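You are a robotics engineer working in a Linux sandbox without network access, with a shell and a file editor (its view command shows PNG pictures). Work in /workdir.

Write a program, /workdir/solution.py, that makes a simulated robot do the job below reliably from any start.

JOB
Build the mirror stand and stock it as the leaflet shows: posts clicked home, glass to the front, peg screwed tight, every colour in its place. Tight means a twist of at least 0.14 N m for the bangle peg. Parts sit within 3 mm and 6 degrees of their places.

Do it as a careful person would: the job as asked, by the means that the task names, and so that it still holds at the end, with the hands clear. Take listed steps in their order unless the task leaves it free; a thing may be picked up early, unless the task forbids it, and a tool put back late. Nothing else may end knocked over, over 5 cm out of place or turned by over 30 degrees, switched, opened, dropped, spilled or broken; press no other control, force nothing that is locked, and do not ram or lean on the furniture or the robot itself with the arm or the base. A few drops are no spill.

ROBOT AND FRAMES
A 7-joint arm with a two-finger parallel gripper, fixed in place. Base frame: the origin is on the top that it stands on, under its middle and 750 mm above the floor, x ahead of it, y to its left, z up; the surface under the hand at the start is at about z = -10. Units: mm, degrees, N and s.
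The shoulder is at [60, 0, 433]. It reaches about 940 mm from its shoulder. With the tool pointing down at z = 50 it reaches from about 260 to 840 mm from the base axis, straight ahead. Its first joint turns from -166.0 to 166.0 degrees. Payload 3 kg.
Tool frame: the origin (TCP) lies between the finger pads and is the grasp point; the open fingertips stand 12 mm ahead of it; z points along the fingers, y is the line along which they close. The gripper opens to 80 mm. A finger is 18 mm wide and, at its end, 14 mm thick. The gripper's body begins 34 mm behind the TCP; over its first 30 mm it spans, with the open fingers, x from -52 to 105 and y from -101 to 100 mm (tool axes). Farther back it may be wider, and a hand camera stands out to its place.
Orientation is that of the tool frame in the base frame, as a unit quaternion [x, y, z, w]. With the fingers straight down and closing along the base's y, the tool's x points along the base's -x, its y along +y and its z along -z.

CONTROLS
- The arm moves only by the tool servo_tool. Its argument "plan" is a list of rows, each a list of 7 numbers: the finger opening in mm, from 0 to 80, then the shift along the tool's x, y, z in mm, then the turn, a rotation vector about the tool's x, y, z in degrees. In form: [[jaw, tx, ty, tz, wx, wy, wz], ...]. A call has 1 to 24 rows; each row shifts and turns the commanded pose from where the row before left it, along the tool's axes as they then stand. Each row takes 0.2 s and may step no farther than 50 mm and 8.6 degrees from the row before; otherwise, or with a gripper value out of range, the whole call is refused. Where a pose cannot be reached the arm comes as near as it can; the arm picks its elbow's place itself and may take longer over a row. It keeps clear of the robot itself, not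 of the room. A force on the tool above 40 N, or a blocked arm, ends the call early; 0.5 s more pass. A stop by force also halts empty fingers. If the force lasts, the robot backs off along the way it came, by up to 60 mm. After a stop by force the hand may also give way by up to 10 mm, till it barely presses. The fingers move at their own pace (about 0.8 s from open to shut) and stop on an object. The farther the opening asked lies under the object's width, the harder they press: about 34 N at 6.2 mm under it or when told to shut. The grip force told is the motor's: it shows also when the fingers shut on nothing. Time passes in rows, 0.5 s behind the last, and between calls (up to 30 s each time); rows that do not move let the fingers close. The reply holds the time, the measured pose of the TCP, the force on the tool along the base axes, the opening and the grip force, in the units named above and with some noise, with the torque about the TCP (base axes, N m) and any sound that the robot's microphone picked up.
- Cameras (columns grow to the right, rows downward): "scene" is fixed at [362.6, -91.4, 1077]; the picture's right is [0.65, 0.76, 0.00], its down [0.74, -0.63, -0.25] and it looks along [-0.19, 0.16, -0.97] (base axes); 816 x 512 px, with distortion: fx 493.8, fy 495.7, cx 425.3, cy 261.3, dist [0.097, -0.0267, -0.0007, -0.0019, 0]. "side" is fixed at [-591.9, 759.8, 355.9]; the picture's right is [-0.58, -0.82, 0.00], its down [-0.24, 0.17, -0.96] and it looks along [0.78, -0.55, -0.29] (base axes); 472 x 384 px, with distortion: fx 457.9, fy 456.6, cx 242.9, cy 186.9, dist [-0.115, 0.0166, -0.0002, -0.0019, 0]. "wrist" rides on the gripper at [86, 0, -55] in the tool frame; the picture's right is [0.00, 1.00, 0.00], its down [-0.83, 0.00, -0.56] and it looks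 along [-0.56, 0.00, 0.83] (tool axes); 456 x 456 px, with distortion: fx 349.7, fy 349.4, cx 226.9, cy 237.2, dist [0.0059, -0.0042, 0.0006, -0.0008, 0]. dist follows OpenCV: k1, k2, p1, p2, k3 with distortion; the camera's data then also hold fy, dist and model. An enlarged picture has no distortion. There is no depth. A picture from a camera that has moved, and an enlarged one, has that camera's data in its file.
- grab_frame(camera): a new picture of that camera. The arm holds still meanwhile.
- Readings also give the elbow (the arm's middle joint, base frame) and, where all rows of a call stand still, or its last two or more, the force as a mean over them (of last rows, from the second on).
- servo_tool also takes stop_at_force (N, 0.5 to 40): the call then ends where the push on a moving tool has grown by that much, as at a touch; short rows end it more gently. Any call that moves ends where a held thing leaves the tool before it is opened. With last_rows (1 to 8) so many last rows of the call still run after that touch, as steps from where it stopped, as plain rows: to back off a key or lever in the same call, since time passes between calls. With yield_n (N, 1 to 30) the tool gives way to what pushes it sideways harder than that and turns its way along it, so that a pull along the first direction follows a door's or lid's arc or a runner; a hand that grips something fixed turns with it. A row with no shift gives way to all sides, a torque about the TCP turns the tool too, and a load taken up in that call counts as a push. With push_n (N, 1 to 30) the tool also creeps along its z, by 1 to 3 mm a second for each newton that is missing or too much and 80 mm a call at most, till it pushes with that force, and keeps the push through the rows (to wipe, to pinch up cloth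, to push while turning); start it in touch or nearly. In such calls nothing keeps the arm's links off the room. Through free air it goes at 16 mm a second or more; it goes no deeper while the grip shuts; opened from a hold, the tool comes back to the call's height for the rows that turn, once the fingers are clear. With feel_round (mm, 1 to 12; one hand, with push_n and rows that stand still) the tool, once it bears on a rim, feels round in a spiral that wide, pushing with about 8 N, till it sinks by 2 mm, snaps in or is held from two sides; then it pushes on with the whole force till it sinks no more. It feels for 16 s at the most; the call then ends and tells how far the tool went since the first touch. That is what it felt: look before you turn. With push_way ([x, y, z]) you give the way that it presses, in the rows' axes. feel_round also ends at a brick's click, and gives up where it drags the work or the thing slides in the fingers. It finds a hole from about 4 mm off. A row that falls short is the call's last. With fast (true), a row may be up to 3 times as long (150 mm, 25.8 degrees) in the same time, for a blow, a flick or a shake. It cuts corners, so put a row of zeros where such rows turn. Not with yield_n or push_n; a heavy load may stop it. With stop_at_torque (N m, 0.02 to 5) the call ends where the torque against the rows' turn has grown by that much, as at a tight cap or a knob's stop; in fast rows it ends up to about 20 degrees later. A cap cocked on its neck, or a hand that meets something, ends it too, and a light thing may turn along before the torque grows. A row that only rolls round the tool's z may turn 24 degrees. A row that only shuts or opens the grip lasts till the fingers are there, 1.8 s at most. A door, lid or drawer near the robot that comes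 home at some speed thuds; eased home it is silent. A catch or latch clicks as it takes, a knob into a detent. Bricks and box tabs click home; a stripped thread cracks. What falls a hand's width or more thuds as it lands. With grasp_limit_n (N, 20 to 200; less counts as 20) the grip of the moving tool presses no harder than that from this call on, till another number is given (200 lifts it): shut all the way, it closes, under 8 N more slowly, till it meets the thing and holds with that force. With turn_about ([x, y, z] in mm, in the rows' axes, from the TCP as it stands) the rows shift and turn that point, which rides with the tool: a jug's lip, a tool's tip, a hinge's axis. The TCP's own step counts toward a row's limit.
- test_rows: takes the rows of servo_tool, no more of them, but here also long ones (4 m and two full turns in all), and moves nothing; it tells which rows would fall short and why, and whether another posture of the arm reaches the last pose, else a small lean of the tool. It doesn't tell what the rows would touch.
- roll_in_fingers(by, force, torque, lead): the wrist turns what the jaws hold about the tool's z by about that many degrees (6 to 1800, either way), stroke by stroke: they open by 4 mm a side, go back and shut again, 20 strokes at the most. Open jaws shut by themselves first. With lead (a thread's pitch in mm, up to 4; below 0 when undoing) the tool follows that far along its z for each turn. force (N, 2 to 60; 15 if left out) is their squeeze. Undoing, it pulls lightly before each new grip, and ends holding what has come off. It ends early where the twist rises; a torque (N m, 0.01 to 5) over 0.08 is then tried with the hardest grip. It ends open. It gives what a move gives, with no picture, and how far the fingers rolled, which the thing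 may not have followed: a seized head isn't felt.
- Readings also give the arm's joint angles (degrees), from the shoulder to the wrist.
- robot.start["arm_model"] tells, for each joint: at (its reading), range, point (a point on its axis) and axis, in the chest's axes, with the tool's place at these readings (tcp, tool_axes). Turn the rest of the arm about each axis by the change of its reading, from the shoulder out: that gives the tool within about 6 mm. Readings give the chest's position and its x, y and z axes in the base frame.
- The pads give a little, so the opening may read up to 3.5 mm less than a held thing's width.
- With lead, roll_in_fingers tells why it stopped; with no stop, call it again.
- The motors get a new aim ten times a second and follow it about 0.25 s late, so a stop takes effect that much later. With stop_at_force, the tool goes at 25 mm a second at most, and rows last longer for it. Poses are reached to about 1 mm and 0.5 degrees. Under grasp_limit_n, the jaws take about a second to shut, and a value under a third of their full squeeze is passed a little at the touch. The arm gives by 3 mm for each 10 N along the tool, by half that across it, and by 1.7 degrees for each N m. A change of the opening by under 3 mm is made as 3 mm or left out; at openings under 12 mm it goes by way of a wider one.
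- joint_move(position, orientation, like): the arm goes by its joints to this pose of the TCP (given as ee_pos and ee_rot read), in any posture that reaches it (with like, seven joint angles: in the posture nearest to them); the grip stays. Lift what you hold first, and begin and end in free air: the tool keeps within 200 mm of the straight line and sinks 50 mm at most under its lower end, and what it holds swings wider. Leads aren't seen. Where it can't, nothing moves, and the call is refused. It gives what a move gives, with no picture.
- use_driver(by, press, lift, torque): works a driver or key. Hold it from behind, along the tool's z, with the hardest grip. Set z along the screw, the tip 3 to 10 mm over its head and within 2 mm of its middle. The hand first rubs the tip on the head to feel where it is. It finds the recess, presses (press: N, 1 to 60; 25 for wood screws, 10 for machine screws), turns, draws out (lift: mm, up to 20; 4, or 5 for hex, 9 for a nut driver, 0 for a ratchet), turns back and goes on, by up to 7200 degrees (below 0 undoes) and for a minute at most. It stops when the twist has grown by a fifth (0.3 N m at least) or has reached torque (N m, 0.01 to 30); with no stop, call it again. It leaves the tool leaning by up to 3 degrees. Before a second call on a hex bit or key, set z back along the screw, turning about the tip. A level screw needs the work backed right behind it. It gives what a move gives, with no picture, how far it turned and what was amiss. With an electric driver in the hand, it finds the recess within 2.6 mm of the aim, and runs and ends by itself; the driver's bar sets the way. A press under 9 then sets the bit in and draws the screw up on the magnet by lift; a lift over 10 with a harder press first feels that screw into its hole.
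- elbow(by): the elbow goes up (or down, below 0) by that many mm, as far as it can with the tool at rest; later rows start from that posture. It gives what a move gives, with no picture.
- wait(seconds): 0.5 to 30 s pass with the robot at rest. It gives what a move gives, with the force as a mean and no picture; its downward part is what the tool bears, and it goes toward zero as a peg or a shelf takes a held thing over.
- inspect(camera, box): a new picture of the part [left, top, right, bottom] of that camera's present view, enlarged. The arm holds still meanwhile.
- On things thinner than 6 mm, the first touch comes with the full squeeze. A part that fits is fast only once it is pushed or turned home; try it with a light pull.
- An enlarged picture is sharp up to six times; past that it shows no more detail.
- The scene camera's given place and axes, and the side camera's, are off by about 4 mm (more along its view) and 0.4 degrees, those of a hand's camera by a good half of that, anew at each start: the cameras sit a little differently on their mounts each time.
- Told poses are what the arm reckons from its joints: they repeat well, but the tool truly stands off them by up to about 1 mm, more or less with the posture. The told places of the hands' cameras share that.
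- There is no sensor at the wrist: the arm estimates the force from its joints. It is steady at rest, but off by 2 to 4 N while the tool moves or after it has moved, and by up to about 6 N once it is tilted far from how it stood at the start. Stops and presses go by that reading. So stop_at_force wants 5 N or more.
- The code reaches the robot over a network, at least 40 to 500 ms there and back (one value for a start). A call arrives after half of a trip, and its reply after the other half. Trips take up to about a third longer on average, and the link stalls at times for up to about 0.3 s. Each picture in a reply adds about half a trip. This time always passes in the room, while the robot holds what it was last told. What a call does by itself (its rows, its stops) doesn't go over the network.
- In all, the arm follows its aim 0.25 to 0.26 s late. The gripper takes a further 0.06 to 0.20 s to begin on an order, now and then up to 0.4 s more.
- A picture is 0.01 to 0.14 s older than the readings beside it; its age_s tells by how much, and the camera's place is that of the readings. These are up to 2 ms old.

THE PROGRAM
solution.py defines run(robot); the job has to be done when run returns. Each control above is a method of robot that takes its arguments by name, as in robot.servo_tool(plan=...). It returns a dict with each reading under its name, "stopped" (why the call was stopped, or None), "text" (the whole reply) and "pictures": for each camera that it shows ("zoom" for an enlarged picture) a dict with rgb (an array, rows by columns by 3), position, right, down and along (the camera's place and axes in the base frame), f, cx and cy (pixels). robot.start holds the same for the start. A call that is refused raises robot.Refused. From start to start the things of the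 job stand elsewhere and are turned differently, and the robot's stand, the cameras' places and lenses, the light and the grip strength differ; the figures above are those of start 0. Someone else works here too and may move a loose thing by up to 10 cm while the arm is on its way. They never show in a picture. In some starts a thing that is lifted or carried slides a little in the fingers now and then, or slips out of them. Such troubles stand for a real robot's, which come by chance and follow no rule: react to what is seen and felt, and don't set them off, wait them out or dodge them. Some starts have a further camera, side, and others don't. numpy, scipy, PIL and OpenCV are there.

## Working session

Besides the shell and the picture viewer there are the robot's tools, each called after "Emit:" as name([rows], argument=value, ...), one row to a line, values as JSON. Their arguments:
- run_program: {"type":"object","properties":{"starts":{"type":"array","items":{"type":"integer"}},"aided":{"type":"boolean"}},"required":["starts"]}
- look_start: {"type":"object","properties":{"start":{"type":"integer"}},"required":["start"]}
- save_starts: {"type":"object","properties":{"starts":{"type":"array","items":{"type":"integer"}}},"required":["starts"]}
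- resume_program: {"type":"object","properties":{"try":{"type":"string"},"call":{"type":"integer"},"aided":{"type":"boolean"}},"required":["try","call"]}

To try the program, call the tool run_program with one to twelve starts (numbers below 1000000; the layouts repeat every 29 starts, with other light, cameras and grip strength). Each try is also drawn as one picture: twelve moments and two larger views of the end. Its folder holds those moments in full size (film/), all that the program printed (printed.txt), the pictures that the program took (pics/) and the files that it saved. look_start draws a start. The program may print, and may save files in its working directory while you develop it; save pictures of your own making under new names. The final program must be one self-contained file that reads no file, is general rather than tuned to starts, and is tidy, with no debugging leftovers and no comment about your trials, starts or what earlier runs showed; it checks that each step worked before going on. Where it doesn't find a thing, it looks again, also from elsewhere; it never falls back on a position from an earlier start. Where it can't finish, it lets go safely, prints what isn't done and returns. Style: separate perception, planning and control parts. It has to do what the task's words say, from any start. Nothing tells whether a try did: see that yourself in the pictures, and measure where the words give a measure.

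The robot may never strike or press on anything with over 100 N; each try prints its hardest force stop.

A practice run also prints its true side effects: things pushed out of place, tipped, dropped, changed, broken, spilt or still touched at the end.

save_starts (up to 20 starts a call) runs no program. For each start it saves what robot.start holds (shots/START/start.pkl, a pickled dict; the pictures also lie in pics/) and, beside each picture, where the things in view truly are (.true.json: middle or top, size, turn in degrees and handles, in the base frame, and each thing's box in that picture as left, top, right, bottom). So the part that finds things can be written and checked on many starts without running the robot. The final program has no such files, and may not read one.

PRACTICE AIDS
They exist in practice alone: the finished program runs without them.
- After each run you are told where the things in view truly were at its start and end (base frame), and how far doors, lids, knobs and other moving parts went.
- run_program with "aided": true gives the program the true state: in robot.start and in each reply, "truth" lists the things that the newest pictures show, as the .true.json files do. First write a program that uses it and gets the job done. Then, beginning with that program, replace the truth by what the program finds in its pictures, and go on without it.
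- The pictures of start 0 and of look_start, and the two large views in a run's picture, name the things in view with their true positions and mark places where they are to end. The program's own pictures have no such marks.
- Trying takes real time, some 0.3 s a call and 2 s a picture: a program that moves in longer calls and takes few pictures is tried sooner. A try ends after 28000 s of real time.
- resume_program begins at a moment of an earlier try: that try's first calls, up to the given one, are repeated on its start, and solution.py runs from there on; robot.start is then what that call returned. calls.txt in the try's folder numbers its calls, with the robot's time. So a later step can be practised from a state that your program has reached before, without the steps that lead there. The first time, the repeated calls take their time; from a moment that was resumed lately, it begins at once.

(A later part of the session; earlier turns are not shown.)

Emit:
run_program(starts=[324,325,326,327,328,329,330,331,332,333,334,335])

```text
start 324: the program ran to its end; ended at 1498 s after 763 calls; force stops 0; side effects: none; picture: runs/072_start324/film.png
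truly, at the start (base frame, mm): mirror middle [826.0, 390.0, 66.0], turned -126.0 degrees; top rail middle [676.0, 498.0, 18.0], turned -126.0 degrees; bangle middle [329.0, -194.0, 12.0], turned -139.0 degrees; lipstick rack middle [286.0, 2.0, 18.0], turned -139.0 degrees; brush holder middle [224.0, -98.0, 27.0], turned -125.0 degrees; red lipstick middle [309.0, -140.0, 40.0], turned 25.0 degrees; pink lipstick middle [296.0, -77.0, 40.0], turned -74.0 degrees; orange lipstick middle [275.0, -153.0, 40.0], turned 131.0 degrees; purple lipstick middle [338.0, -35.0, 40.0], turned -139.0 degrees; teal nail polish middle [399.0, -61.0, 37.0], turned -139.0 degrees; yellow nail polish middle [354.0, -100.0, 37.0], turned -139.0 degrees; black powder brush middle [451.0, -132.0, 17.0], turned 134.0 degrees; white blusher brush middle [400.0, -146.0, 66.0], turned -139.0 degrees; grooved post middle [780.0, 497.0, 78.0], turned -126.0 degrees; grooved post middle [745.0, 449.0, 78.0], turned -126.0 degrees; bangle peg middle [715.0, 388.0, 24.0], turned -8.0 degrees
truly, at the end (base frame, mm): mirror middle [598.0, 113.0, 82.0], turned -133.0 degrees; top rail middle [598.0, 114.0, 151.0], turned -132.0 degrees; bangle middle [455.0, 75.0, 28.0], turned -122.0 degrees; lipstick rack middle [553.0, 198.0, 22.0], turned -132.0 degrees; brush holder middle [632.0, 265.0, 31.0], turned -132.0 degrees; red lipstick middle [586.0, 235.0, 48.0], turned 137.0 degrees; pink lipstick middle [564.0, 210.0, 48.0], turned -42.0 degrees; orange lipstick middle [542.0, 186.0, 48.0], turned -132.0 degrees; purple lipstick middle [520.0, 162.0, 48.0], turned -132.0 degrees; teal nail polish middle [480.0, 137.0, 41.0], turned -62.0 degrees; yellow nail polish middle [516.0, 104.0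, 41.0], turned -78.0 degrees; black powder brush middle [647.0, 252.0, 74.0], turned 75.0 degrees; white blusher brush middle [617.0, 279.0, 74.0], turned -13.0 degrees; grooved post middle [538.0, 48.0, 82.0], turned -131.0 degrees; grooved post middle [657.0, 178.0, 82.0], turned -132.0 degrees; bangle peg middle [454.0, 75.0, 46.0], turned -31.0 degrees
Setback: the bangle peg has shifted
Setback: the arm was stopped on its way
The bangle peg has slipped out of the hand.
Setback: the black powder brush has shifted
Setback: the fingers did not get hold of the black powder brush
The mirror stand is built and stocked.

start 325: the program ran to its end; ended at 989 s after 631 calls; force stops 0; side effects: none; picture: runs/072_start325/film.png
truly, at the start (base frame, mm): mirror middle [794.0, 307.0, 62.0], turned -136.0 degrees; top rail middle [512.0, 406.0, 0.0], turned -58.0 degrees; bangle middle [318.0, -197.0, 8.0], turned -137.0 degrees; lipstick rack middle [269.0, -3.0, 14.0], turned -137.0 degrees; brush holder middle [202.0, -93.0, 22.0], turned -137.0 degrees; red lipstick middle [288.0, -69.0, 36.0], turned -137.0 degrees; pink lipstick middle [355.0, -8.0, 36.0], turned -137.0 degrees; orange lipstick middle [252.0, -141.0, 36.0], turned 170.0 degrees; purple lipstick middle [322.0, -38.0, 36.0], turned -137.0 degrees; teal nail polish middle [384.0, -62.0, 33.0], turned -137.0 degrees; yellow nail polish middle [332.0, -83.0, 33.0], turned 38.0 degrees; black powder brush middle [442.0, -292.0, 5.0], turned -92.0 degrees; white blusher brush middle [388.0, -147.0, 61.0], turned -137.0 degrees; grooved post middle [768.0, 421.0, 74.0], turned -136.0 degrees; grooved post middle [725.0, 379.0, 74.0], turned -136.0 degrees; bangle peg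 middle [675.0, 330.0, 26.0], turned 44.0 degrees
truly, at the end (base frame, mm): mirror middle [580.0, 91.0, 78.0], turned -132.0 degrees; top rail middle [580.0, 91.0, 147.0], turned 48.0 degrees; bangle middle [437.0, 54.0, 24.0], turned -120.0 degrees; lipstick rack middle [535.0, 176.0, 18.0], turned -132.0 degrees; brush holder middle [614.0, 242.0, 26.0], turned 47.0 degrees; red lipstick middle [568.0, 213.0, 44.0], turned -42.0 degrees; pink lipstick middle [546.0, 188.0, 44.0], turned -42.0 degrees; orange lipstick middle [524.0, 164.0, 44.0], turned -42.0 degrees; purple lipstick middle [502.0, 139.0, 44.0], turned 138.0 degrees; teal nail polish middle [462.0, 115.0, 37.0], turned 165.0 degrees; yellow nail polish middle [497.0, 82.0, 37.0], turned -169.0 degrees; black powder brush middle [629.0, 229.0, 69.0], turned -51.0 degrees; white blusher brush middle [600.0, 256.0, 69.0], turned -88.0 degrees; grooved post middle [639.0, 156.0, 78.0], turned -132.0 degrees; grooved post middle [520.0, 26.0, 78.0], turned -133.0 degrees; bangle peg middle [436.0, 53.0, 42.0], turned -145.0 degrees
The mirror stand is built and stocked.

start 326: the program ran to its end; ended at 1173 s after 742 calls; force stops 0; side effects: none; picture: runs/072_start326/film.png
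truly, at the start (base frame, mm): mirror middle [395.0, 390.0, 65.0], turned -90.0 degrees; top rail middle [112.0, 288.0, 9.0], turned -2.0 degrees; bangle middle [373.0, -356.0, 11.0], turned -97.0 degrees; lipstick rack middle [221.0, -232.0, 17.0], turned 92.0 degrees; brush holder middle [217.0, -351.0, 25.0], turned -97.0 degrees; red lipstick middle [267.0, -277.0, 39.0], turned -97.0 degrees; pink lipstick middle [278.0, -188.0, 39.0], turned -97.0 degrees; orange lipstick middle [442.0, -133.0, 33.0], turned -164.0 degrees; purple lipstick middle [272.0, -232.0, 39.0], turned -97.0 degrees; teal nail polish middle [298.0, -358.0, 36.0], turned -145.0 degrees; yellow nail polish middle [348.0, -277.0, 36.0], turned -156.0 degrees; black powder brush middle [551.0, -248.0, 8.0], turned 122.0 degrees; white blusher brush middle [393.0, -273.0, 64.0], turned -97.0 degrees; grooved post middle [294.0, 450.0, 77.0], turned -90.0 degrees; grooved post middle [295.0, 390.0, 77.0], turned -90.0 degrees; bangle peg middle [295.0, 320.0, 29.0], turned 90.0 degrees
truly, at the end (base frame, mm): mirror middle [413.0, 63.0, 81.0], turned -91.0 degrees; top rail middle [413.0, 63.0, 150.0], turned -91.0 degrees; bangle middle [330.0, -61.0, 27.0], turned 96.0 degrees; lipstick rack middle [323.0, 97.0, 21.0], turned -91.0 degrees; brush holder middle [340.0, 200.0, 29.0], turned 89.0 degrees; red lipstick middle [325.0, 147.0, 47.0], turned -1.0 degrees; pink lipstick middle [324.0, 113.0, 47.0], turned -1.0 degrees; orange lipstick middle [323.0, 81.0, 47.0], turned -1.0 degrees; purple lipstick middle [322.0, 48.0, 47.0], turned -91.0 degrees; teal nail polish middle [309.0, 4.0, 40.0], turned -116.0 degrees; yellow nail polish middle [357.0, 2.0, 40.0], turned -127.0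 degrees; black powder brush middle [360.0, 199.0, 72.0], turned -6.0 degrees; white blusher brush middle [320.0, 200.0, 72.0], turned -1.0 degrees; grooved post middle [415.0, 151.0, 81.0], turned -92.0 degrees; grooved post middle [411.0, -25.0, 81.0], turned -92.0 degrees; bangle peg middle [330.0, -60.0, 45.0], turned -16.0 degrees
The mirror stand is built and stocked.

start 327: the program ran to its end; ended at 1223 s after 812 calls; force stops 0; side effects: none; picture: runs/072_start327/film.png
truly, at the start (base frame, mm): mirror middle [335.0, 342.0, 65.0], turned -94.0 degrees; top rail middle [151.0, 357.0, 17.0], turned -94.0 degrees; bangle middle [352.0, -373.0, 11.0], turned 86.0 degrees; lipstick rack middle [226.0, -307.0, 17.0], turned -86.0 degrees; brush holder middle [104.0, -355.0, 20.0], turned 141.0 degrees; red lipstick middle [420.0, -422.0, 39.0], turned 82.0 degrees; pink lipstick middle [308.0, -298.0, 39.0], turned 32.0 degrees; orange lipstick middle [280.0, -421.0, 39.0], turned -146.0 degrees; purple lipstick middle [423.0, -348.0, 39.0], turned -4.0 degrees; teal nail polish middle [344.0, -253.0, 36.0], turned -86.0 degrees; yellow nail polish middle [349.0, -313.0, 36.0], turned -86.0 degrees; black powder brush middle [409.0, -248.0, 65.0], turned -86.0 degrees; white blusher brush middle [413.0, -303.0, 65.0], turned -86.0 degrees; grooved post middle [240.0, 410.0, 77.0], turned -94.0 degrees; grooved post middle [235.0, 350.0, 77.0], turned -94.0 degrees; bangle peg middle [245.0, 269.0, 23.0], turned -113.0 degrees
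truly, at the end (base frame, mm): mirror middle [404.0, -2.0, 81.0], turned -87.0 degrees; top rail middle [404.0, -3.0, 150.0], turned 93.0 degrees; bangle middle [331.0, -131.0, 27.0], turned -122.0 degrees; lipstick rack middle [312.0, 26.0, 21.0], turned -87.0 degrees; brush holder middle [321.0, 128.0, 30.0], turned -87.0 degrees; red lipstick middle [310.0, 75.0, 47.0], turned 3.0 degrees; pink lipstick middle [312.0, 42.0, 47.0], turned 3.0 degrees; orange lipstick middle [313.0, 9.0, 47.0], turned -87.0 degrees; purple lipstick middle [314.0, -24.0, 47.0], turned 93.0 degrees; teal nail polish middle [304.0, -69.0, 40.0], turned -24.0 degrees; yellow nail polish middle [353.0, -67.0, 40.0], turned -144.0 degrees; black powder brush middle [342.0, 129.0, 73.0], turned 154.0 degrees; white blusher brush middle [301.0, 127.0, 73.0], turned 93.0 degrees; grooved post middle [400.0, 86.0, 81.0], turned -87.0 degrees; grooved post middle [408.0, -90.0, 81.0], turned -87.0 degrees; bangle peg middle [330.0, -131.0, 45.0], turned 31.0 degrees
Setback: the bangle peg has shifted
The mirror stand is built and stocked.

start 328: the program ran to its end; ended at 4411 s after 2036 calls; force stops 0; side effects: none; picture: runs/072_start328/film.png
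truly, at the start (base frame, mm): mirror middle [789.0, 404.0, 59.0], turned -124.0 degrees; top rail middle [636.0, 507.0, 11.0], turned -124.0 degrees; bangle middle [357.0, -144.0, 5.0], turned -128.0 degrees; lipstick rack middle [229.0, 168.0, 5.0], turned 0.0 degrees; brush holder middle [226.0, -60.0, 19.0], turned -128.0 degrees; red lipstick middle [307.0, -22.0, 33.0], turned -128.0 degrees; pink lipstick middle [363.0, 49.0, 33.0], turned -128.0 degrees; orange lipstick middle [318.0, -88.0, 33.0], turned -128.0 degrees; purple lipstick middle [314.0, 24.0, 33.0], turned 95.0 degrees; teal nail polish middle [401.0, 0.0, 30.0], turned -128.0 degrees; yellow nail polish middle [374.0, -71.0, 30.0], turned 78.0 degrees; black powder brush middle [290.0, -139.0, 7.0], turned 119.0 degrees; white blusher brush middle [418.0, -84.0, 58.0], turned -128.0 degrees; grooved post middle [740.0, 510.0, 71.0], turned -124.0 degrees; grooved post middle [706.0, 460.0, 71.0], turned -124.0 degrees; bangle peg middle [667.0, 402.0, 23.0], turned 56.0 degrees
truly, at the end (base frame, mm): mirror middle [589.0, 157.0, 75.0], turned -128.0 degrees; top rail middle [589.0, 156.0, 144.0], turned -128.0 degrees; bangle middle [448.0, 108.0, 21.0], turned -107.0 degrees; lipstick rack middle [538.0, 238.0, 15.0], turned 52.0 degrees; brush holder middle [612.0, 310.0, 23.0], turned 52.0 degrees; red lipstick middle [569.0, 277.0, 41.0], turned -38.0 degrees; pink lipstick middle [548.0, 251.0, 41.0], turned -38.0 degrees; orange lipstick middle [527.0, 225.0, 41.0], turned 142.0 degrees; purple lipstick middle [507.0, 199.0, 41.0], turned 142.0 degrees; teal nail polish middle [470.0, 172.0, 34.0], turned -79.0 degrees; yellow nail polish middle [507.0, 142.0, 34.0], turned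 146.0 degrees; black powder brush middle [599.0, 253.0, 41.0], turned 69.0 degrees; white blusher brush middle [596.0, 323.0, 66.0], turned 81.0 degrees; grooved post middle [643.0, 225.0, 75.0], turned -128.0 degrees; grooved post middle [534.0, 87.0, 75.0], turned -128.0 degrees; bangle peg middle [448.0, 108.0, 39.0], turned -88.0 degrees
Setback: the arm was stopped on its way
The brush holder has slipped out of the hand.
Setback: the black powder brush does not go into its place
Setback: the black powder brush is not in its place
Setback: the black powder brush is not where it was
Setback: there is no way to move the black powder brush
Setback: the black powder brush is not where it was
Setback: the black powder brush is not where it was
Setback: there is no way to move the black powder brush
Setback: there is no way to move the black powder brush
Setback: the arm was stopped on its way
Stopping: the black powder brush is not to be found
Not done: black powder brush

start 329: the program ran to its end; ended at 1242 s after 722 calls; force stops 0; side effects: none; picture: runs/072_start329/film.png
truly, at the start (base frame, mm): mirror middle [23.0, 469.0, 60.0], turned -42.0 degrees; top rail middle [-100.0, 331.0, 12.0], turned -42.0 degrees; bangle middle [570.0, -29.0, 6.0], turned -44.0 degrees; lipstick rack middle [262.0, -117.0, 6.0], turned 131.0 degrees; brush holder middle [357.0, -216.0, 14.0], turned 72.0 degrees; red lipstick middle [538.0, -90.0, 34.0], turned -57.0 degrees; pink lipstick middle [472.0, -126.0, 34.0], turned 23.0 degrees; orange lipstick middle [510.0, -61.0, 34.0], turned -44.0 degrees; purple lipstick middle [483.0, -36.0, 34.0], turned -75.0 degrees; teal nail polish middle [491.0, 96.0, 31.0], turned -174.0 degrees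; yellow nail polish middle [434.0, 19.0, 31.0], turned 49.0 degrees; black powder brush middle [613.0, 97.0, 3.0], turned -111.0 degrees; white blusher brush middle [515.0, 38.0, 59.0], turned -44.0 degrees; grooved post middle [-88.0, 434.0, 72.0], turned -42.0 degrees; grooved post middle [-43.0, 394.0, 72.0], turned -42.0 degrees; bangle peg middle [9.0, 348.0, 24.0], turned 138.0 degrees
truly, at the end (base frame, mm): mirror middle [308.0, 249.0, 76.0], turned -44.0 degrees; top rail middle [308.0, 249.0, 145.0], turned 136.0 degrees; bangle middle [343.0, 104.0, 22.0], turned -92.0 degrees; lipstick rack middle [222.0, 206.0, 16.0], turned 136.0 degrees; brush holder middle [158.0, 286.0, 24.0], turned -44.0 degrees; red lipstick middle [187.0, 241.0, 42.0], turned 46.0 degrees; pink lipstick middle [210.0, 217.0, 42.0], turned -45.0 degrees; orange lipstick middle [234.0, 194.0, 42.0], turned -134.0 degrees; purple lipstick middle [258.0, 172.0, 42.0], turned -134.0 degrees; teal nail polish middle [282.0, 132.0, 35.0], turned 113.0 degrees; yellow nail polish middle [315.0, 166.0, 35.0], turned 36.0 degrees; black powder brush middle [172.0, 301.0, 67.0], turned 51.0 degrees; white blusher brush middle [145.0, 272.0, 67.0], turned 79.0 degrees; grooved post middle [372.0, 187.0, 76.0], turned -44.0 degrees; grooved post middle [245.0, 309.0, 76.0], turned -44.0 degrees; bangle peg middle [343.0, 104.0, 40.0], turned 83.0 degrees
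Setback: the purple lipstick has shifted
Setback: the arm was stopped on its way
The bangle has slipped out of the hand.
The mirror stand is built and stocked.

start 330: the program ran to its end; ended at 1204 s after 655 calls; force stops 0; side effects: none; picture: runs/072_start330/film.png
truly, at the start (base frame, mm): mirror middle [-14.0, 588.0, 65.0], turned -28.0 degrees; top rail middle [-102.0, 425.0, 17.0], turned -28.0 degrees; bangle middle [503.0, 44.0, 11.0], turned -47.0 degrees; lipstick rack middle [309.0, -8.0, 17.0], turned -47.0 degrees; brush holder middle [400.0, -73.0, 26.0], turned -47.0 degrees; red lipstick middle [385.0, -5.0, 39.0], turned 157.0 degrees; pink lipstick middle [313.0, 78.0, 39.0], turned -47.0 degrees; orange lipstick middle [442.0, 14.0, 39.0], turned -47.0 degrees; purple lipstick middle [344.0, 45.0, 39.0], turned -47.0 degrees; teal nail polish middle [385.0, 146.0, 36.0], turned 125.0 degrees; yellow nail polish middle [421.0, 54.0, 36.0], turned 176.0 degrees; black powder brush middle [530.0, 237.0, 8.0], turned 48.0 degrees; white blusher brush middle [452.0, 113.0, 65.0], turned -47.0 degrees; grooved post middle [-115.0, 529.0, 77.0], turned -28.0 degrees; grooved post middle [-62.0, 500.0, 77.0], turned -28.0 degrees; bangle peg middle [0.0, 467.0, 29.0], turned 152.0 degrees
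truly, at the end (base frame, mm): mirror middle [263.0, 340.0, 81.0], turned -47.0 degrees; top rail middle [263.0, 340.0, 150.0], turned 133.0 degrees; bangle middle [292.0, 194.0, 27.0], turned 153.0 degrees; lipstick rack middle [176.0, 302.0, 21.0], turned 133.0 degrees; brush holder middle [115.0, 386.0, 30.0], turned 133.0 degrees; red lipstick middle [142.0, 339.0, 47.0], turned 43.0 degrees; pink lipstick middle [164.0, 315.0, 47.0], turned 42.0 degrees; orange lipstick middle [187.0, 290.0, 47.0], turned -137.0 degrees; purple lipstick middle [210.0, 266.0, 47.0], turned -47.0 degrees; teal nail polish middle [230.0, 225.0, 40.0], turned 75.0 degrees; yellow nail polish middle [265.0, 257.0, 40.0], turned 128.0 degrees; black powder brush middle [130.0, 400.0, 73.0], turned 77.0 degrees; white blusher brush middle [101.0, 373.0, 73.0], turned 131.0 degrees; grooved post middle [203.0, 404.0, 81.0], turned -47.0 degrees; grooved post middle [323.0, 276.0, 81.0], turned -47.0 degrees; bangle peg middle [290.0, 194.0, 45.0], turned 96.0 degrees
The mirror stand is built and stocked.

start 331: the program ran to its end; ended at 1107 s after 705 calls; force stops 0; side effects: none; picture: runs/072_start331/film.png
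truly, at the start (base frame, mm): mirror middle [550.0, 66.0, 66.0], turned -125.0 degrees; top rail middle [398.0, 172.0, 18.0], turned -125.0 degrees; bangle middle [89.0, -472.0, 12.0], turned 56.0 degrees; lipstick rack middle [-1.0, -297.0, 18.0], turned -130.0 degrees; brush holder middle [-55.0, -396.0, 27.0], turned -130.0 degrees; red lipstick middle [27.0, -360.0, 40.0], turned -130.0 degrees; pink lipstick middle [85.0, -291.0, 40.0], turned -130.0 degrees; orange lipstick middle [114.0, -544.0, 34.0], turned 43.0 degrees; purple lipstick middle [56.0, -326.0, 40.0], turned -130.0 degrees; teal nail polish middle [-3.0, -456.0, 37.0], turned -138.0 degrees; yellow nail polish middle [58.0, -391.0, 37.0], turned 53.0 degrees; black powder brush middle [213.0, -451.0, 10.0], turned -23.0 degrees; white blusher brush middle [136.0, -425.0, 66.0], turned -130.0 degrees; grooved post middle [502.0, 173.0, 78.0], turned -125.0 degrees; grooved post middle [468.0, 123.0, 78.0], turned -125.0 degrees; bangle peg middle [405.0, 61.0, 24.0], turned -57.0 degrees
truly, at the end (base frame, mm): mirror middle [338.0, -210.0, 82.0], turned -131.0 degrees; top rail middle [337.0, -210.0, 151.0], turned -131.0 degrees; bangle middle [195.0, -254.0, 28.0], turned 0.0 degrees; lipstick rack middle [290.0, -127.0, 22.0], turned -131.0 degrees; brush holder middle [367.0, -57.0, 31.0], turned 49.0 degrees; red lipstick middle [322.0, -90.0, 48.0], turned -41.0 degrees; pink lipstick middle [301.0, -114.0, 48.0], turned -40.0 degrees; orange lipstick middle [280.0, -139.0, 48.0], turned 49.0 degrees; purple lipstick middle [258.0, -165.0, 48.0], turned 139.0 degrees; teal nail polish middle [220.0, -190.0, 41.0], turned -148.0 degrees; yellow nail polish middle [256.0, -222.0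, 41.0], turned 28.0 degrees; black powder brush middle [382.0, -71.0, 74.0], turned -82.0 degrees; white blusher brush middle [351.0, -44.0, 74.0], turned -10.0 degrees; grooved post middle [395.0, -144.0, 82.0], turned -130.0 degrees; grooved post middle [281.0, -277.0, 82.0], turned -131.0 degrees; bangle peg middle [196.0, -254.0, 46.0], turned -100.0 degrees
Setback: the bangle peg has shifted
The mirror stand is built and stocked.

start 332: the program ran to its end; ended at 1242 s after 688 calls; force stops 0; side effects: none; picture: runs/072_start332/film.png
truly, at the start (base frame, mm): mirror middle [366.0, 102.0, 66.0], turned -85.0 degrees; top rail middle [182.0, 87.0, 18.0], turned -85.0 degrees; bangle middle [350.0, -603.0, 12.0], turned -91.0 degrees; lipstick rack middle [36.0, -411.0, 12.0], turned 51.0 degrees; brush holder middle [61.0, -608.0, 20.0], turned -145.0 degrees; red lipstick middle [237.0, -535.0, 40.0], turned -91.0 degrees; pink lipstick middle [239.0, -445.0, 40.0], turned -91.0 degrees; orange lipstick middle [262.0, -594.0, 40.0], turned 54.0 degrees; purple lipstick middle [238.0, -490.0, 40.0], turned -91.0 degrees; teal nail polish middle [299.0, -462.0, 37.0], turned -91.0 degrees; yellow nail polish middle [297.0, -522.0, 37.0], turned -91.0 degrees; black powder brush middle [364.0, -463.0, 65.0], turned -91.0 degrees; white blusher brush middle [362.0, -518.0, 65.0], turned -91.0 degrees; grooved post middle [262.0, 154.0, 78.0], turned -85.0 degrees; grooved post middle [267.0, 94.0, 78.0], turned -85.0 degrees; bangle peg middle [272.0, 24.0, 30.0], turned 95.0 degrees
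truly, at the end (base frame, mm): mirror middle [355.0, -223.0, 82.0], turned -91.0 degrees; top rail middle [354.0, -223.0, 151.0], turned 89.0 degrees; bangle middle [271.0, -347.0, 28.0], turned -78.0 degrees; lipstick rack middle [265.0, -189.0, 22.0], turned 89.0 degrees; brush holder middle [281.0, -86.0, 30.0], turned 89.0 degrees; red lipstick middle [266.0, -140.0, 48.0], turned -2.0 degrees; pink lipstick middle [265.0, -173.0, 48.0], turned -91.0 degrees; orange lipstick middle [264.0, -206.0, 48.0], turned 89.0 degrees; purple lipstick middle [264.0, -239.0, 48.0], turned -91.0 degrees; teal nail polish middle [251.0, -283.0, 41.0], turned -18.0 degrees; yellow nail polish middle [298.0, -284.0, 41.0], turned -138.0 degrees; black powder brush middle [301.0, -86.0, 73.0], turned 43.0 degrees; white blusher brush middle [260.0, -85.0, 73.0], turned 73.0 degrees; grooved post middle [353.0, -311.0, 82.0], turned -92.0 degrees; grooved post middle [357.0, -135.0, 82.0], turned -91.0 degrees; bangle peg middle [272.0, -346.0, 46.0], turned 22.0 degrees
The mirror stand is built and stocked.

start 333: the program ran to its end; ended at 1170 s after 661 calls; force stops 0; side effects: none; picture: runs/072_start333/film.png
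truly, at the start (base frame, mm): mirror middle [-1.0, 417.0, 60.0], turned 3.0 degrees; top rail middle [7.0, 233.0, 12.0], turned 3.0 degrees; bangle middle [744.0, 435.0, 6.0], turned -3.0 degrees; lipstick rack middle [639.0, 264.0, 12.0], turned -3.0 degrees; brush holder middle [618.0, 155.0, 14.0], turned -159.0 degrees; red lipstick middle [756.0, 365.0, 34.0], turned 100.0 degrees; pink lipstick middle [583.0, 329.0, 34.0], turned -3.0 degrees; orange lipstick middle [700.0, 343.0, 34.0], turned 111.0 degrees; purple lipstick middle [628.0, 327.0, 34.0], turned -3.0 degrees; teal nail polish middle [601.0, 388.0, 31.0], turned -3.0 degrees; yellow nail polish middle [759.0, 314.0, 31.0], turned 37.0 degrees; black powder brush middle [594.0, 436.0, 59.0], turned -142.0 degrees; white blusher brush middle [660.0, 450.0, 59.0], turned -3.0 degrees; grooved post middle [-56.0, 315.0, 72.0], turned 3.0 degrees; grooved post middle [4.0, 317.0, 72.0], turned 3.0 degrees; bangle peg middle [74.0, 321.0, 24.0], turned -177.0 degrees
truly, at the end (base frame, mm): mirror middle [350.0, 411.0, 76.0], turned -178.0 degrees; top rail middle [350.0, 411.0, 145.0], turned 2.0 degrees; bangle middle [477.0, 335.0, 22.0], turned 163.0 degrees; lipstick rack middle [321.0, 320.0, 16.0], turned 1.0 degrees; brush holder middle [218.0, 331.0, 24.0], turned -179.0 degrees; red lipstick middle [272.0, 319.0, 42.0], turned 1.0 degrees; pink lipstick middle [305.0, 320.0, 42.0], turned 2.0 degrees; orange lipstick middle [338.0, 321.0, 42.0], turned 91.0 degrees; purple lipstick middle [371.0, 322.0, 42.0], turned 1.0 degrees; teal nail polish middle [415.0, 310.0, 35.0], turned -135.0 degrees; yellow nail polish middle [414.0, 358.0, 35.0], turned 67.0 degrees; black powder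 brush middle [217.0, 351.0, 67.0], turned -55.0 degrees; white blusher brush middle [218.0, 311.0, 67.0], turned 31.0 degrees; grooved post middle [438.0, 414.0, 76.0], turned 1.0 degrees; grooved post middle [262.0, 409.0, 76.0], turned 2.0 degrees; bangle peg middle [477.0, 335.0, 40.0], turned -36.0 degrees
Setback: the brush holder is not where it was
The mirror stand is built and stocked.

start 334: the program ran to its end; ended at 1008 s after 671 calls; force stops 0; side effects: none; picture: runs/072_start334/film.png
truly, at the start (base frame, mm): mirror middle [381.0, 216.0, 59.0], turned -94.0 degrees; top rail middle [196.0, 230.0, 11.0], turned -94.0 degrees; bangle middle [320.0, -523.0, 5.0], turned -43.0 degrees; lipstick rack middle [51.0, -303.0, 5.0], turned 70.0 degrees; brush holder middle [210.0, -520.0, 20.0], turned -91.0 degrees; red lipstick middle [236.0, -442.0, 33.0], turned 98.0 degrees; pink lipstick middle [231.0, -344.0, 33.0], turned -126.0 degrees; orange lipstick middle [414.0, -571.0, 27.0], turned -163.0 degrees; purple lipstick middle [273.0, -361.0, 33.0], turned -57.0 degrees; teal nail polish middle [313.0, -368.0, 30.0], turned -92.0 degrees; yellow nail polish middle [312.0, -428.0, 30.0], turned -91.0 degrees; black powder brush middle [374.0, -338.0, 9.0], turned -37.0 degrees; white blusher brush middle [377.0, -424.0, 59.0], turned -91.0 degrees; grooved post middle [285.0, 284.0, 71.0], turned -94.0 degrees; grooved post middle [281.0, 224.0, 71.0], turned -94.0 degrees; bangle peg middle [276.0, 154.0, 23.0], turned 86.0 degrees
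truly, at the end (base frame, mm): mirror middle [392.0, -135.0, 75.0], turned -99.0 degrees; top rail middle [392.0, -135.0, 144.0], turned 81.0 degrees; bangle middle [294.0, -248.0, 21.0], turned 84.0 degrees; lipstick rack middle [308.0, -90.0, 15.0], turned 82.0 degrees; brush holder middle [337.0, 10.0, 24.0], turned 81.0 degrees; red lipstick middle [316.0, -41.0, 41.0], turned 82.0 degrees; pink lipstick middle [311.0, -74.0, 41.0], turned -98.0 degrees; orange lipstick middle [306.0, -106.0, 41.0], turned 80.0 degrees; purple lipstick middle [301.0, -139.0, 41.0], turned -9.0 degrees; teal nail polish middle [282.0, -181.0, 34.0], turned -160.0 degrees; yellow nail polish middle [328.0, -189.0, 34.0], turned -128.0 degrees; black powder brush middle [357.0, 7.0, 67.0], turned -35.0 degrees; white blusher brush middle [317.0, 13.0, 67.0], turned 22.0 degrees; grooved post middle [379.0, -222.0, 75.0], turned -99.0 degrees; grooved post middle [406.0, -49.0, 75.0], turned -98.0 degrees; bangle peg middle [294.0, -247.0, 39.0], turned -42.0 degrees
Setback: the orange lipstick has shifted
The mirror stand is built and stocked.

start 335: the program ran to its end; ended at 1179 s after 638 calls; force stops 1, the hardest at 40 N; side effects: none; picture: runs/072_start335/film.png
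truly, at the start (base frame, mm): mirror middle [820.0, 373.0, 65.0], turned -135.0 degrees; top rail middle [689.0, 503.0, 17.0], turned -135.0 degrees; bangle middle [351.0, -175.0, 11.0], turned -132.0 degrees; lipstick rack middle [283.0, 14.0, 17.0], turned -132.0 degrees; brush holder middle [226.0, -83.0, 26.0], turned -132.0 degrees; red lipstick middle [293.0, -86.0, 39.0], turned -143.0 degrees; pink lipstick middle [306.0, -50.0, 39.0], turned 129.0 degrees; orange lipstick middle [316.0, -117.0, 39.0], turned -132.0 degrees; purple lipstick middle [293.0, -219.0, 33.0], turned 68.0 degrees; teal nail polish middle [404.0, -34.0, 36.0], turned -132.0 degrees; yellow nail polish middle [381.0, 8.0, 36.0], turned -120.0 degrees; black powder brush middle [452.0, -77.0, 65.0], turned -132.0 degrees; white blusher brush middle [416.0, -118.0, 65.0], turned -132.0 degrees; grooved post middle [791.0, 486.0, 78.0], turned -135.0 degrees; grooved post middle [749.0, 443.0, 78.0], turned -135.0 degrees; bangle peg middle [700.0, 393.0, 29.0], turned 45.0 degrees
truly, at the end (base frame, mm): mirror middle [599.0, 111.0, 81.0], turned -132.0 degrees; top rail middle [599.0, 111.0, 151.0], turned -132.0 degrees; bangle middle [456.0, 72.0, 27.0], turned 171.0 degrees; lipstick rack middle [554.0, 195.0, 21.0], turned 48.0 degrees; brush holder middle [633.0, 262.0, 30.0], turned -132.0 degrees; red lipstick middle [587.0, 232.0, 47.0], turned -132.0 degrees; pink lipstick middle [565.0, 207.0, 47.0], turned -42.0 degrees; orange lipstick middle [543.0, 183.0, 47.0], turned 48.0 degrees; purple lipstick middle [521.0, 158.0, 47.0], turned -133.0 degrees; teal nail polish middle [481.0, 133.0, 40.0], turned -68.0 degrees; yellow nail polish middle [517.0, 101.0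, 40.0], turned 34.0 degrees; black powder brush middle [648.0, 248.0, 73.0], turned 48.0 degrees; white blusher brush middle [618.0, 275.0, 73.0], turned 17.0 degrees; grooved post middle [658.0, 176.0, 82.0], turned -132.0 degrees; grooved post middle [540.0, 45.0, 82.0], turned -132.0 degrees; bangle peg middle [456.0, 72.0, 46.0], turned -102.0 degrees
Setback: the second post has shifted
The mirror stand is built and stocked.
```

```bash
cd /workdir && cmp solution.py dev/final_072.py && ls runs/072_start328 && ls runs/072_start328/pics | wc -l && cat runs/072_start328/printed.txt && wc -l runs/072_start328/calls.txt && ls dev dev/parts && wc -l dev/parts/*
```

```text
calls.txt
film
film.png
pics
printed.txt
solution.py
978
Setback: the arm was stopped on its way
The brush holder has slipped out of the hand.
Setback: the black powder brush does not go into its place
Setback: the black powder brush is not in its place
Setback: the black powder brush is not where it was
Setback: there is no way to move the black powder brush
Setback: the black powder brush is not where it was
Setback: the black powder brush is not where it was
Setback: there is no way to move the black powder brush
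Setback: there is no way to move the black powder brush
Setback: the arm was stopped on its way
Stopping: the black powder brush is not to be found
Not done: black powder brush
2036 runs/072_start328/calls.txt
dev:
__pycache__
a1.py
a2.py
a3.py
b1.py
bs.py
build.py
c1.py
cal2.pkl
carry.py
cfg.json
d1.py
d10.py
d11.py
d12.py
d13.py
d14.py
d2.py
d3.py
d4.py
d5.py
d6.py
d7.py
d8.py
d9.py
data.py
dbg.py
dev.py
dr.sh
drop.py
drops.py
dtop.py
ed.py
ev.sh
ev2.sh
exp_push.py
f1.py
f2.py
f3.py
f4.py
f5.py
f6.py
f7.py
f8.py
f9.py
final.py
final_051.py
final_061.py
final_072.py
fs.py
g1.py
h1.py
h10.py
h11.py
h2.py
h3.py
h4.py
h5.py
h6.py
h7.py
h8.py
h9.py
hs.py
k1.py
k2.py
k3.py
kin0.py
l1.py
l2.py
lay.pkl
lay.py
leaf.pkl
lf.py
lf2.py
lg.sh
m1.py
m2.py
m3.py
m4.py
meas.py
mem.py
mont.py
np1.py
o.png
ov.py
p.sh
parts
parts_050
pl.py
pl.sh
plant.py
py.py
r1.py
rv.py
s1.py
s9.py
sc.py
sc2.py
sc3.py
sc4.py
shapefit.py
sl.py
sol.py
spikes.py
st.py
t1.py
t2.py
t253.py
t266.py
t279.py
t288.py
t3.py
t4.py
t5.py
t6.py
t7.py
t9.py
top.py
tr.py
unused.py
v
vis.py
x1.py
x2.py
x3.py
x4.py
x5.py
x6.py
x7.py

dev/parts:
10_geom.py
20_kit.py
30_view.py
32_layout.py
34_finder.py
50_plan.py
52_plan2.py
54_slide.py
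60_control.py
62_eyes.py
64_hand.py
70_job.py
   274 dev/parts/10_geom.py
   551 dev/parts/20_kit.py
   432 dev/parts/30_view.py
    49 dev/parts/32_layout.py
   178 dev/parts/34_finder.py
   124 dev/parts/50_plan.py
   467 dev/parts/52_plan2.py
   200 dev/parts/54_slide.py
   158 dev/parts/60_control.py
   246 dev/parts/62_eyes.py
   318 dev/parts/64_hand.py
   115 dev/parts/70_job.py
  3112 total
```

View /workdir/runs/072_start328/film.png

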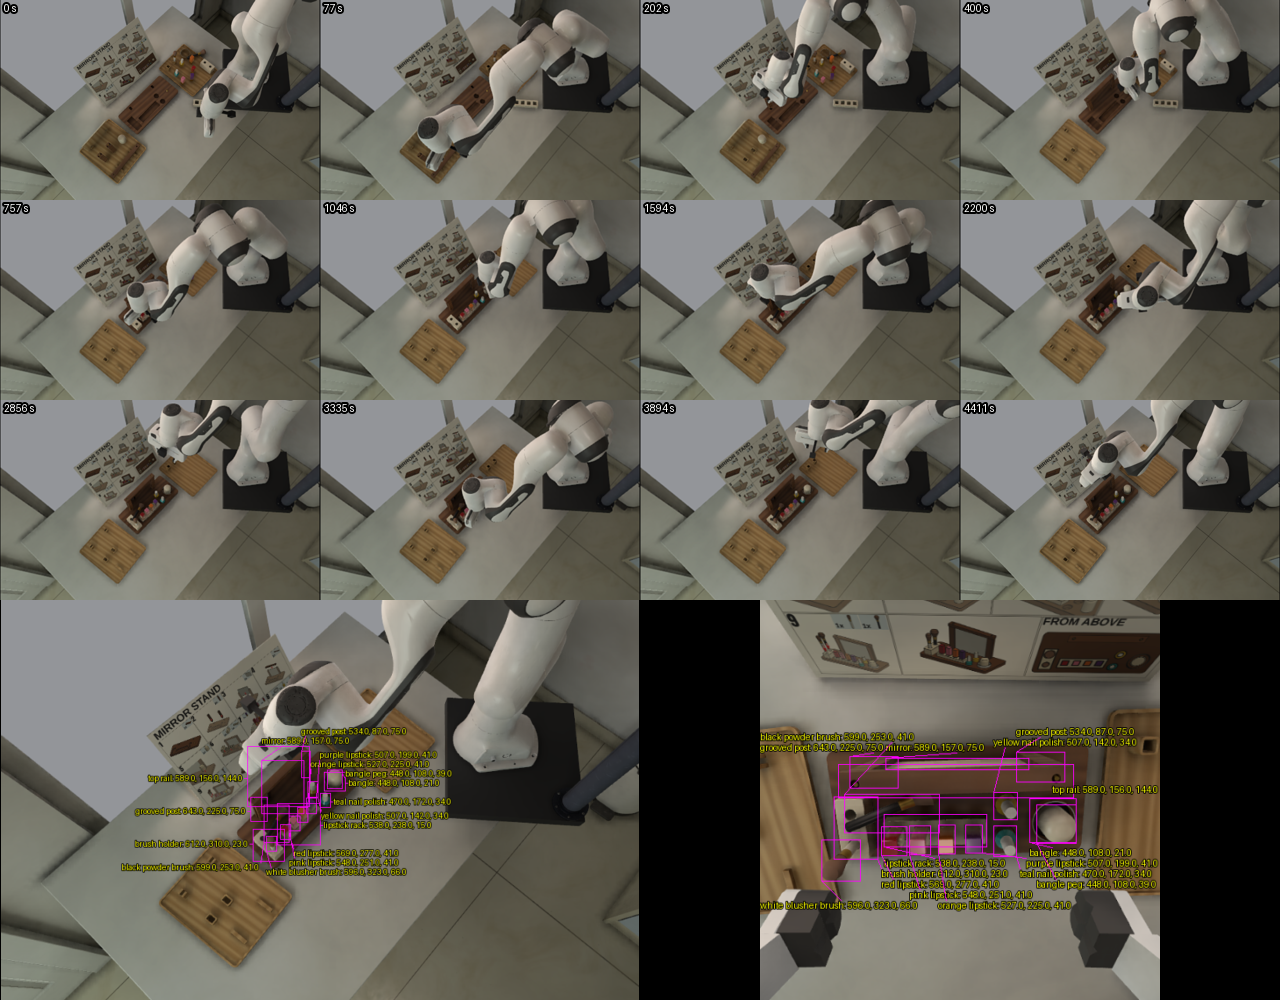

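```bash
cd /workdir/dev && cat parts/64_hand.py
```

```text
TIGHT, SCREW_TWIST = 0.14, 0.33  # N m
PUSH, SCREW_GRIP = 12.0, 26.0  # N
RING = np.array([pose(yaw=a)[:3, 0] for a in (0, 180, 60, 240, 120, 300)])
PROBES = (np.vstack([(0, 0, 0), 1.3 * RING]),  # level offsets at which a seat is tried; x runs along the pads
          np.vstack([(0, 0, 0), 2.6 * RING[:2], 4.4 * RING[:2], 2.6 * RING[2:], 6.2 * RING[:2]]))


class Fitter:
    """Takes parts and fits them into their seats."""

    def __init__(self, arm, world, scout):
        self.arm, self.world, self.scout = arm, world, scout
        self.part = self.grasp = None  # the part in the hand and how it is held
        self.origin = None  # the seat that it was taken from

    def hold(self, part, grasp):
        self.part, self.grasp = part, grasp
        self.scout.load = Boxes() if part is None else part.kind.shape.boxes.at(inv(grasp.T))

    def travel_to(self, tool, station):
        self.scout.target = station.tool
        q = solve_joints(tool[None], station.q, 40)[0]
        if np.isnan(q).any():
            q = postures(tool, self.world.obstacles())[0][0]
        if np.isnan(q).any():
            raise Setback("the arm does not reach there")
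        self.scout.travel(q, [blend(tool, station.tool, t) for t in (0.33, 0.67, 1)])

    def has_dropped(self):
        """Whether the part has left the fingers; it then counts as lost below the hand."""
        if self.part is None or self.arm.width > min(self.grasp.width - 3, 6):
            return False
        print(f"The {self.part.name} has slipped out of the hand.")
        self.part.last_place = self.arm.tool[:3, 3]
        self.hold(None, None)
        self.arm.set_jaw(14)
        return True

    def check_grip(self):
        if self.has_dropped():
            raise Moved("the hand is empty")

    def reach_in(self, goal):
        """Brings the empty fingers to a pose, trying aside where they land on a rim; tells whether they got there."""
        arm, back = self.arm, unit((self.arm.tool - goal)[:3, 3])
        arm.move(shifted(goal, 24 * back), step=5, stop_at_force=9)
        for aside in (0, 0, 0.9, -0.9, 1.8, -1.8):
            away = max(apart(arm.tool, goal)[0], 16)
            for distance in (away + 7, away + 4.5, away + 2):
                arm.move(shifted(goal @ pose(aside), distance * back))
            stopped = arm.move(goal @ pose(aside), step=3, stop_at_force=9)
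            log('at grasp', stopped, (inv(goal) @ arm.tool)[:3, 3], rotvec(inv(goal) @ arm.tool))
            if not stopped or apart(arm.tool, goal)[0] <= 2 + abs(aside):
                return True
        return False

    def pick(self, part, take):
        arm = self.arm
        self.travel_to(take.clear, take)
        arm.set_jaw(take.opening)
        planned = part.T
        if not self.scout.check(part):
            self.world.mishaps.append(take.tool)
            raise Moved(f"the {part.name} is not where it was")
        goal = part.kind.aligned(part.T, planned) @ take.grasp.T
        if max(np.divide(apart(goal, planned @ take.grasp.T), (3, 4))) > 1:
            raise Moved(f"the {part.name} has shifted")
        if apart(arm.tool, take.clear)[0] > 10:
            self.travel_to(take.clear, take)
            arm.set_jaw(take.opening)
        arm.move(shifted(goal, take.clear[:3, 3] - take.tool[:3, 3]))
        blocked = not self.reach_in(goal)
        if not blocked:
            arm.set_jaw(0)
            log('grip', arm.width, take.grasp.width, arm.reading['grip_force'], arm.force)
        if blocked or not -4.5 < arm.width - take.grasp.width < 3:
            arm.set_jaw(take.opening)
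            arm.move(take.clear, step=12)
            part.lose()
            raise Setback(f"the fingers did not get hold of the {part.name}")
        miss = inv(goal) @ arm.tool  # the closing fingers put right what is missed across them
        miss = twist([miss[0, 3], 0, miss[2, 3], 0, rotvec(miss)[1], 0])
        self.hold(part, Grasp(take.grasp.T @ miss, take.grasp.width))
        self.origin, part.T, part.taken = present_seat(self.world, part, part.T), None, True
        self.lift()

    def lift(self):
        """Lifts the held part clear of where it was, and farther if it has slid down in the fingers."""
        self.arm.nudge((self.origin.entry + HOVER) * UP, step=10)
        self.check_grip()
        grasp = self.look_at_held(0.6)
        slid, swung = apart(grasp.T, self.grasp.T)
        if slid > 5 and swung < 4:
            log('SLID AT LIFT', slid)
            self.hold(self.part, grasp)
            self.arm.nudge(slid * UP, step=10)
            self.check_grip()

    def look_at_held(self, least):
        """How the part sits in the fingers, if a look shows that well enough."""
        kind, held = self.part.kind, inv(self.grasp.T)
        view = self.arm.look(kind.shape.boxes.at(self.arm.tool @ held).corners(), 14)
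        held, score = fit_in_hand(view, kind, held)
        log('held', score, (held @ self.grasp.T)[:3, 3], rotvec(held @ self.grasp.T))
        keep('held', view=view, name=self.part.name, T=held, T0=inv(self.grasp.T), solids=self.world.solids())
        return Grasp(inv(held), self.grasp.width) if score > least else self.grasp

    def bring(self, give, seat):
        """Carries the held part over a seat and looks at both; gives the station and the tool's goal."""
        world, part, watch = self.world, self.part, seat.final
        for _ in range(4):
            self.travel_to(raised(give.tool, seat.entry + HOVER - give.height), give)
            self.check_grip()
            if watch:
                watch = self.scout.track_board(part)
                seat = world.seat(part)
            before = self.grasp
            self.hold(part, self.look_at_held(0.3))
            if apart(self.grasp.T, before.T)[1] > 25 and seat.final:
                break
            goal = part.kind.aligned(seat.T, give.tool @ inv(self.grasp.T)) @ self.grasp.T
            if max(np.divide(apart(raised(goal, seat.entry + HOVER), self.arm.tool), (4, 2.5))) < 1:
                return give, goal
            give = plan_release(world, part, self.grasp, seat, give.q)
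            if give is None:
                break
        raise Setback(f"the {part.name} cannot be put there as it is held")

    def sink(self, goal, height, step):
        """Pushes down toward a height over the goal for as long as the part gives; tells how high it ends."""
        before, above = np.inf, (self.arm.tool - goal)[2, 3]
        while above > height + 1 and above < before - 0.5:
            self.check_grip()
            self.arm.nudge((height - above) * UP, step=step, stop_at_force=PUSH)
            before, above = above, (self.arm.tool - goal)[2, 3]
            log('sink', bool(self.arm.reading['stopped']), self.arm.tool[:3, 3] - goal[:3, 3], self.arm.force)
        return above

    def insert(self, goal, seat, height, offsets):
        """Brings the held part into its seat, trying aside where it lands on the rim; tells whether it went in."""
        arm, foot = self.arm, inv(self.grasp.T)[:3, 3]
        for offset in apply(pose(yaw=yaw_of(goal, 1) - 90), offsets):
            past = pose(yaw=-0.8 * np.sign(yaw_of(inv(goal) @ arm.tool)))  # the wrist stops short of small turns
            if arm.move(raised(goal, seat.entry + 8) @ past, stop_at_force=PUSH + 3):
                break
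            arm.move(raised(goal, seat.entry + 6))
            lean = (goal - arm.tool)[:3, :3] @ foot * (1, 1, 0)
            arm.move(shifted(goal, offset + lean + (seat.entry + 3) * UP))
            log('above', arm.tool[:3, 3] - goal[:3, 3] - lean, rotvec(arm.tool @ inv(goal)), arm.force)
            inside = max(height, seat.entry - 7)
            if (self.sink(goal, inside, 1.3) < max(inside + 1.5, seat.entry - 4)
                    and self.sink(goal, max(height, min(inside, 3)), 2.5) < max(height + 2.5, seat.entry - 13, 9)):
                return True
        arm.move(raised(goal, seat.entry + HOVER))
        return False

    def press(self, force):
        missing = force - max(0, self.arm.force[2] - 2)
        self.arm.nudge(-UP * (7 + 0.35 * force), step=0.8, stop_at_force=max(5.0, missing))

    def put(self, give, seat):
        arm, part = self.arm, self.part
        if part.kind.misfit(give.tool @ inv(self.grasp.T), raised(seat.T, give.height))[0] > 5:
            give = plan_release(self.world, part, self.grasp, seat, give.q) or give
        for offsets in PROBES:
            give, goal = self.bring(give, seat)
            arm.sounds = ""
            if self.insert(goal, seat, give.height, offsets):
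                break
        else:
            raise Setback(f"the {part.name} does not go into its place")
        if not give.height:
            self.press(seat.press)
            if part.kind is POST and seat.final and not arm.sounds:
                self.press(seat.press + 6)
            log('pressed', arm.tool[:3, 3] - goal[:3, 3], arm.force, arm.sounds)
        self.check_grip()
        fast = self.screw() if seat.threaded else part.kind is not POST or bool(arm.sounds)
        arm.set_jaw(give.opening, grasp_limit_n=200)
        part.T = goal @ inv(self.grasp.T)
        self.hold(None, None)
        arm.nudge(give.clear[:3, 3] - give.tool[:3, 3], step=12)
        if seat.final:
            self.confirm(part, fast)
        else:
            self.scout.check(part)

    def confirm(self, part, fast):
        """Looks whether a part sits in its place; it is done if it has also been made fast."""
        self.scout.track_board(part)
        seat = self.world.seat(part)
        part.T = seat.T
        if not self.scout.check(part, None if part.kind is BANGLE else seat):
            raise Setback(f"the {part.name} is not in its place")
        off, angle = part.kind.misfit(part.T, seat.T)
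        part.placed = fast and (seat.threaded or (off < (2.3 if part.kind is BANGLE else 3) and angle < 4))
        log('placed', part.name, part.placed, off, angle)
        if part.placed:
            part.T = seat.T

    def press_home(self, part):
        """Presses on a part that has entered its seat; it is done if its top is then where it belongs."""
        arm, seat = self.arm, self.world.seat(part)
        station = plan_press(self.world, apply(part.T, (0, 0, part.kind.height)))
        if station is not None:
            self.travel_to(station.clear, station)
            arm.set_jaw(0)
            arm.move(raised(station.tool, 3), step=4, stop_at_force=PUSH)
            home = raised(station.tool, (seat.T - part.T)[2, 3] - TIPTOE)
            self.sink(home, 1, 1.0)
            self.press(seat.press)
            log('pressed home', (arm.tool - home)[2, 3])
            if abs(arm.tool - home)[2, 3] < 2.4:
                part.T, part.placed = seat.T, True
            arm.move(station.clear, step=12)

    def screw_home(self, part):
        """Takes hold of the peg where it stands on its stud and screws it tight."""
        arm, seat = self.arm, self.world.seat(part)
        station = min(giving_stations(self.world, part, seat, part.kind.grasps), key=lambda s: s.cost, default=None)
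        if station is not None:
            self.travel_to(station.clear, station)
            arm.set_jaw(56)
            arm.move(raised(station.tool, 2), step=4, stop_at_force=PUSH)
            arm.set_jaw(0)
            fast = self.screw()
            arm.set_jaw(56, grasp_limit_n=200)
            arm.nudge(UP * BACK, step=12)
            self.confirm(part, fast)

    def shove(self, by):
        """Moves the hand on stroke by stroke, for as long as what it pushes gives way."""
        arm, start, way = self.arm, self.arm.tool, unit(by)
        for _ in range(3 + int(norm(by) / 24)):
            left = norm(by) - (arm.tool - start)[:3, 3] @ way
            if left < 1.5 or norm(arm.force) > 30:
                return
            arm.nudge(min(left, 36) * way, step=1.6, stop_at_force=20)

    def heave(self, by):
        """Pushes a heavy thing in short strokes that rise, so that the fingers do not wedge it against the table."""
        arm, start, way = self.arm, self.arm.tool, unit(by)
        up = start[:3, 2] / start[2, 2]
        for _ in range(2 + int(norm(by) / 4)):
            arm.nudge(11 * way + 7 * up, step=1.4, stop_at_force=20)
            gone = (arm.tool - start)[:3, 3]
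            if (gone - gone[2] * up) @ way > norm(by) - 3:
                return
            arm.nudge(-7 * way)
            arm.nudge(1.5 * way - (gone[2] + 0.5) * up, step=2.5, stop_at_force=9)

    def slide(self, slide):
        """Slides a thing along and looks where it is then; gives the shift that it made."""
        arm, station, before = self.arm, slide.station, slide.T[:3, 3].copy()
        self.travel_to(station.clear, station)
        arm.set_jaw(station.opening)
        if self.reach_in(station.tool):
            arm.set_jaw(station.opening if slide.play.any() else 0)
            (self.heave if slide.T is self.world.board else self.shove)(slide.play + slide.by)
            log('slid', (arm.tool - station.tool)[:3, 3], slide.by, slide.play, arm.force, arm.width)
            share = norm((arm.tool - station.tool)[:3, 3] - slide.play) / norm(slide.by)
            self.world.slide(slide.T, slide.motion(share))
            arm.set_jaw(station.opening)
            arm.nudge(-0.7 * slide.play)
        else:
            self.world.mishaps.append(station.tool)
        arm.nudge(station.clear[:3, 3] - station.tool[:3, 3], step=12)
        if slide.T is self.world.board:
            self.scout.find_board()
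        else:
            self.scout.review(self.scout.look_over(slide.T[:3, 3]))
        return slide.T[:3, 3] - before

    def set_down(self):
        """Gets the hand empty: the part goes back to where it was, or to another free place."""
        world, part = self.world, self.part
        for seat in [self.origin] + resting_places(world, part, self.origin.T):
            give = plan_release(world, part, self.grasp, seat, self.arm.joints)
            try:
                if give is not None:
                    self.put(give, seat)
            except Setback as setback:
                print("Setback:", setback)
            if self.part is None:
                return
        self.arm.nudge(UP * (world.table - self.arm.tool[2, 3]), step=3, stop_at_force=8)
        self.arm.set_jaw(np.clip(self.arm.width + 7, 14, 80), grasp_limit_n=200)
        self.hold(None, None)
        self.arm.nudge(UP * BACK, step=12)

    def screw(self):
        """Turns the peg stroke by stroke; tells whether it got tight.

        A stroke is firm if enough twist falls away when the fingers open.  That reading is noisy,
        so before the thread's full length is run it takes several firm strokes in a row.
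        """
        arm = self.arm
        start, turned, firm = arm.tool, 0.0, 0
        low, high = roll_range(start, arm.joints, self.world.obstacles())
        log('range', low, high)
        while turned < 360 * (STUD_TURNS + 3) and high > low:
            begin = yaw_of(inv(start) @ arm.tool)
            end = start @ pose(z=STUD_PITCH * min((turned + high - begin) / 360, STUD_TURNS), yaw=high)
            stopped = arm.move(end, stop_at_torque=SCREW_TWIST, grasp_limit_n=SCREW_GRIP)
            if stopped:
                arm.move(arm.tool @ pose(yaw=1.5))
            turned += max(yaw_of(inv(start) @ arm.tool) - begin, 5)
            twisting = arm.reading["torque"][2]
            arm.set_jaw(52)
            log('stroke', turned, twisting, twisting - arm.reading["torque"][2], arm.tool[:3, 3] - start[:3, 3])
            firm = firm + 1 if twisting - arm.reading["torque"][2] > 1.4 * TIGHT else 0
            if firm > 3 or (firm and turned > 360 * STUD_TURNS + (0 if stopped else 20)):
                return True
            arm.move(end @ pose(yaw=low - high))
            arm.set_jaw(0)
        return False
```

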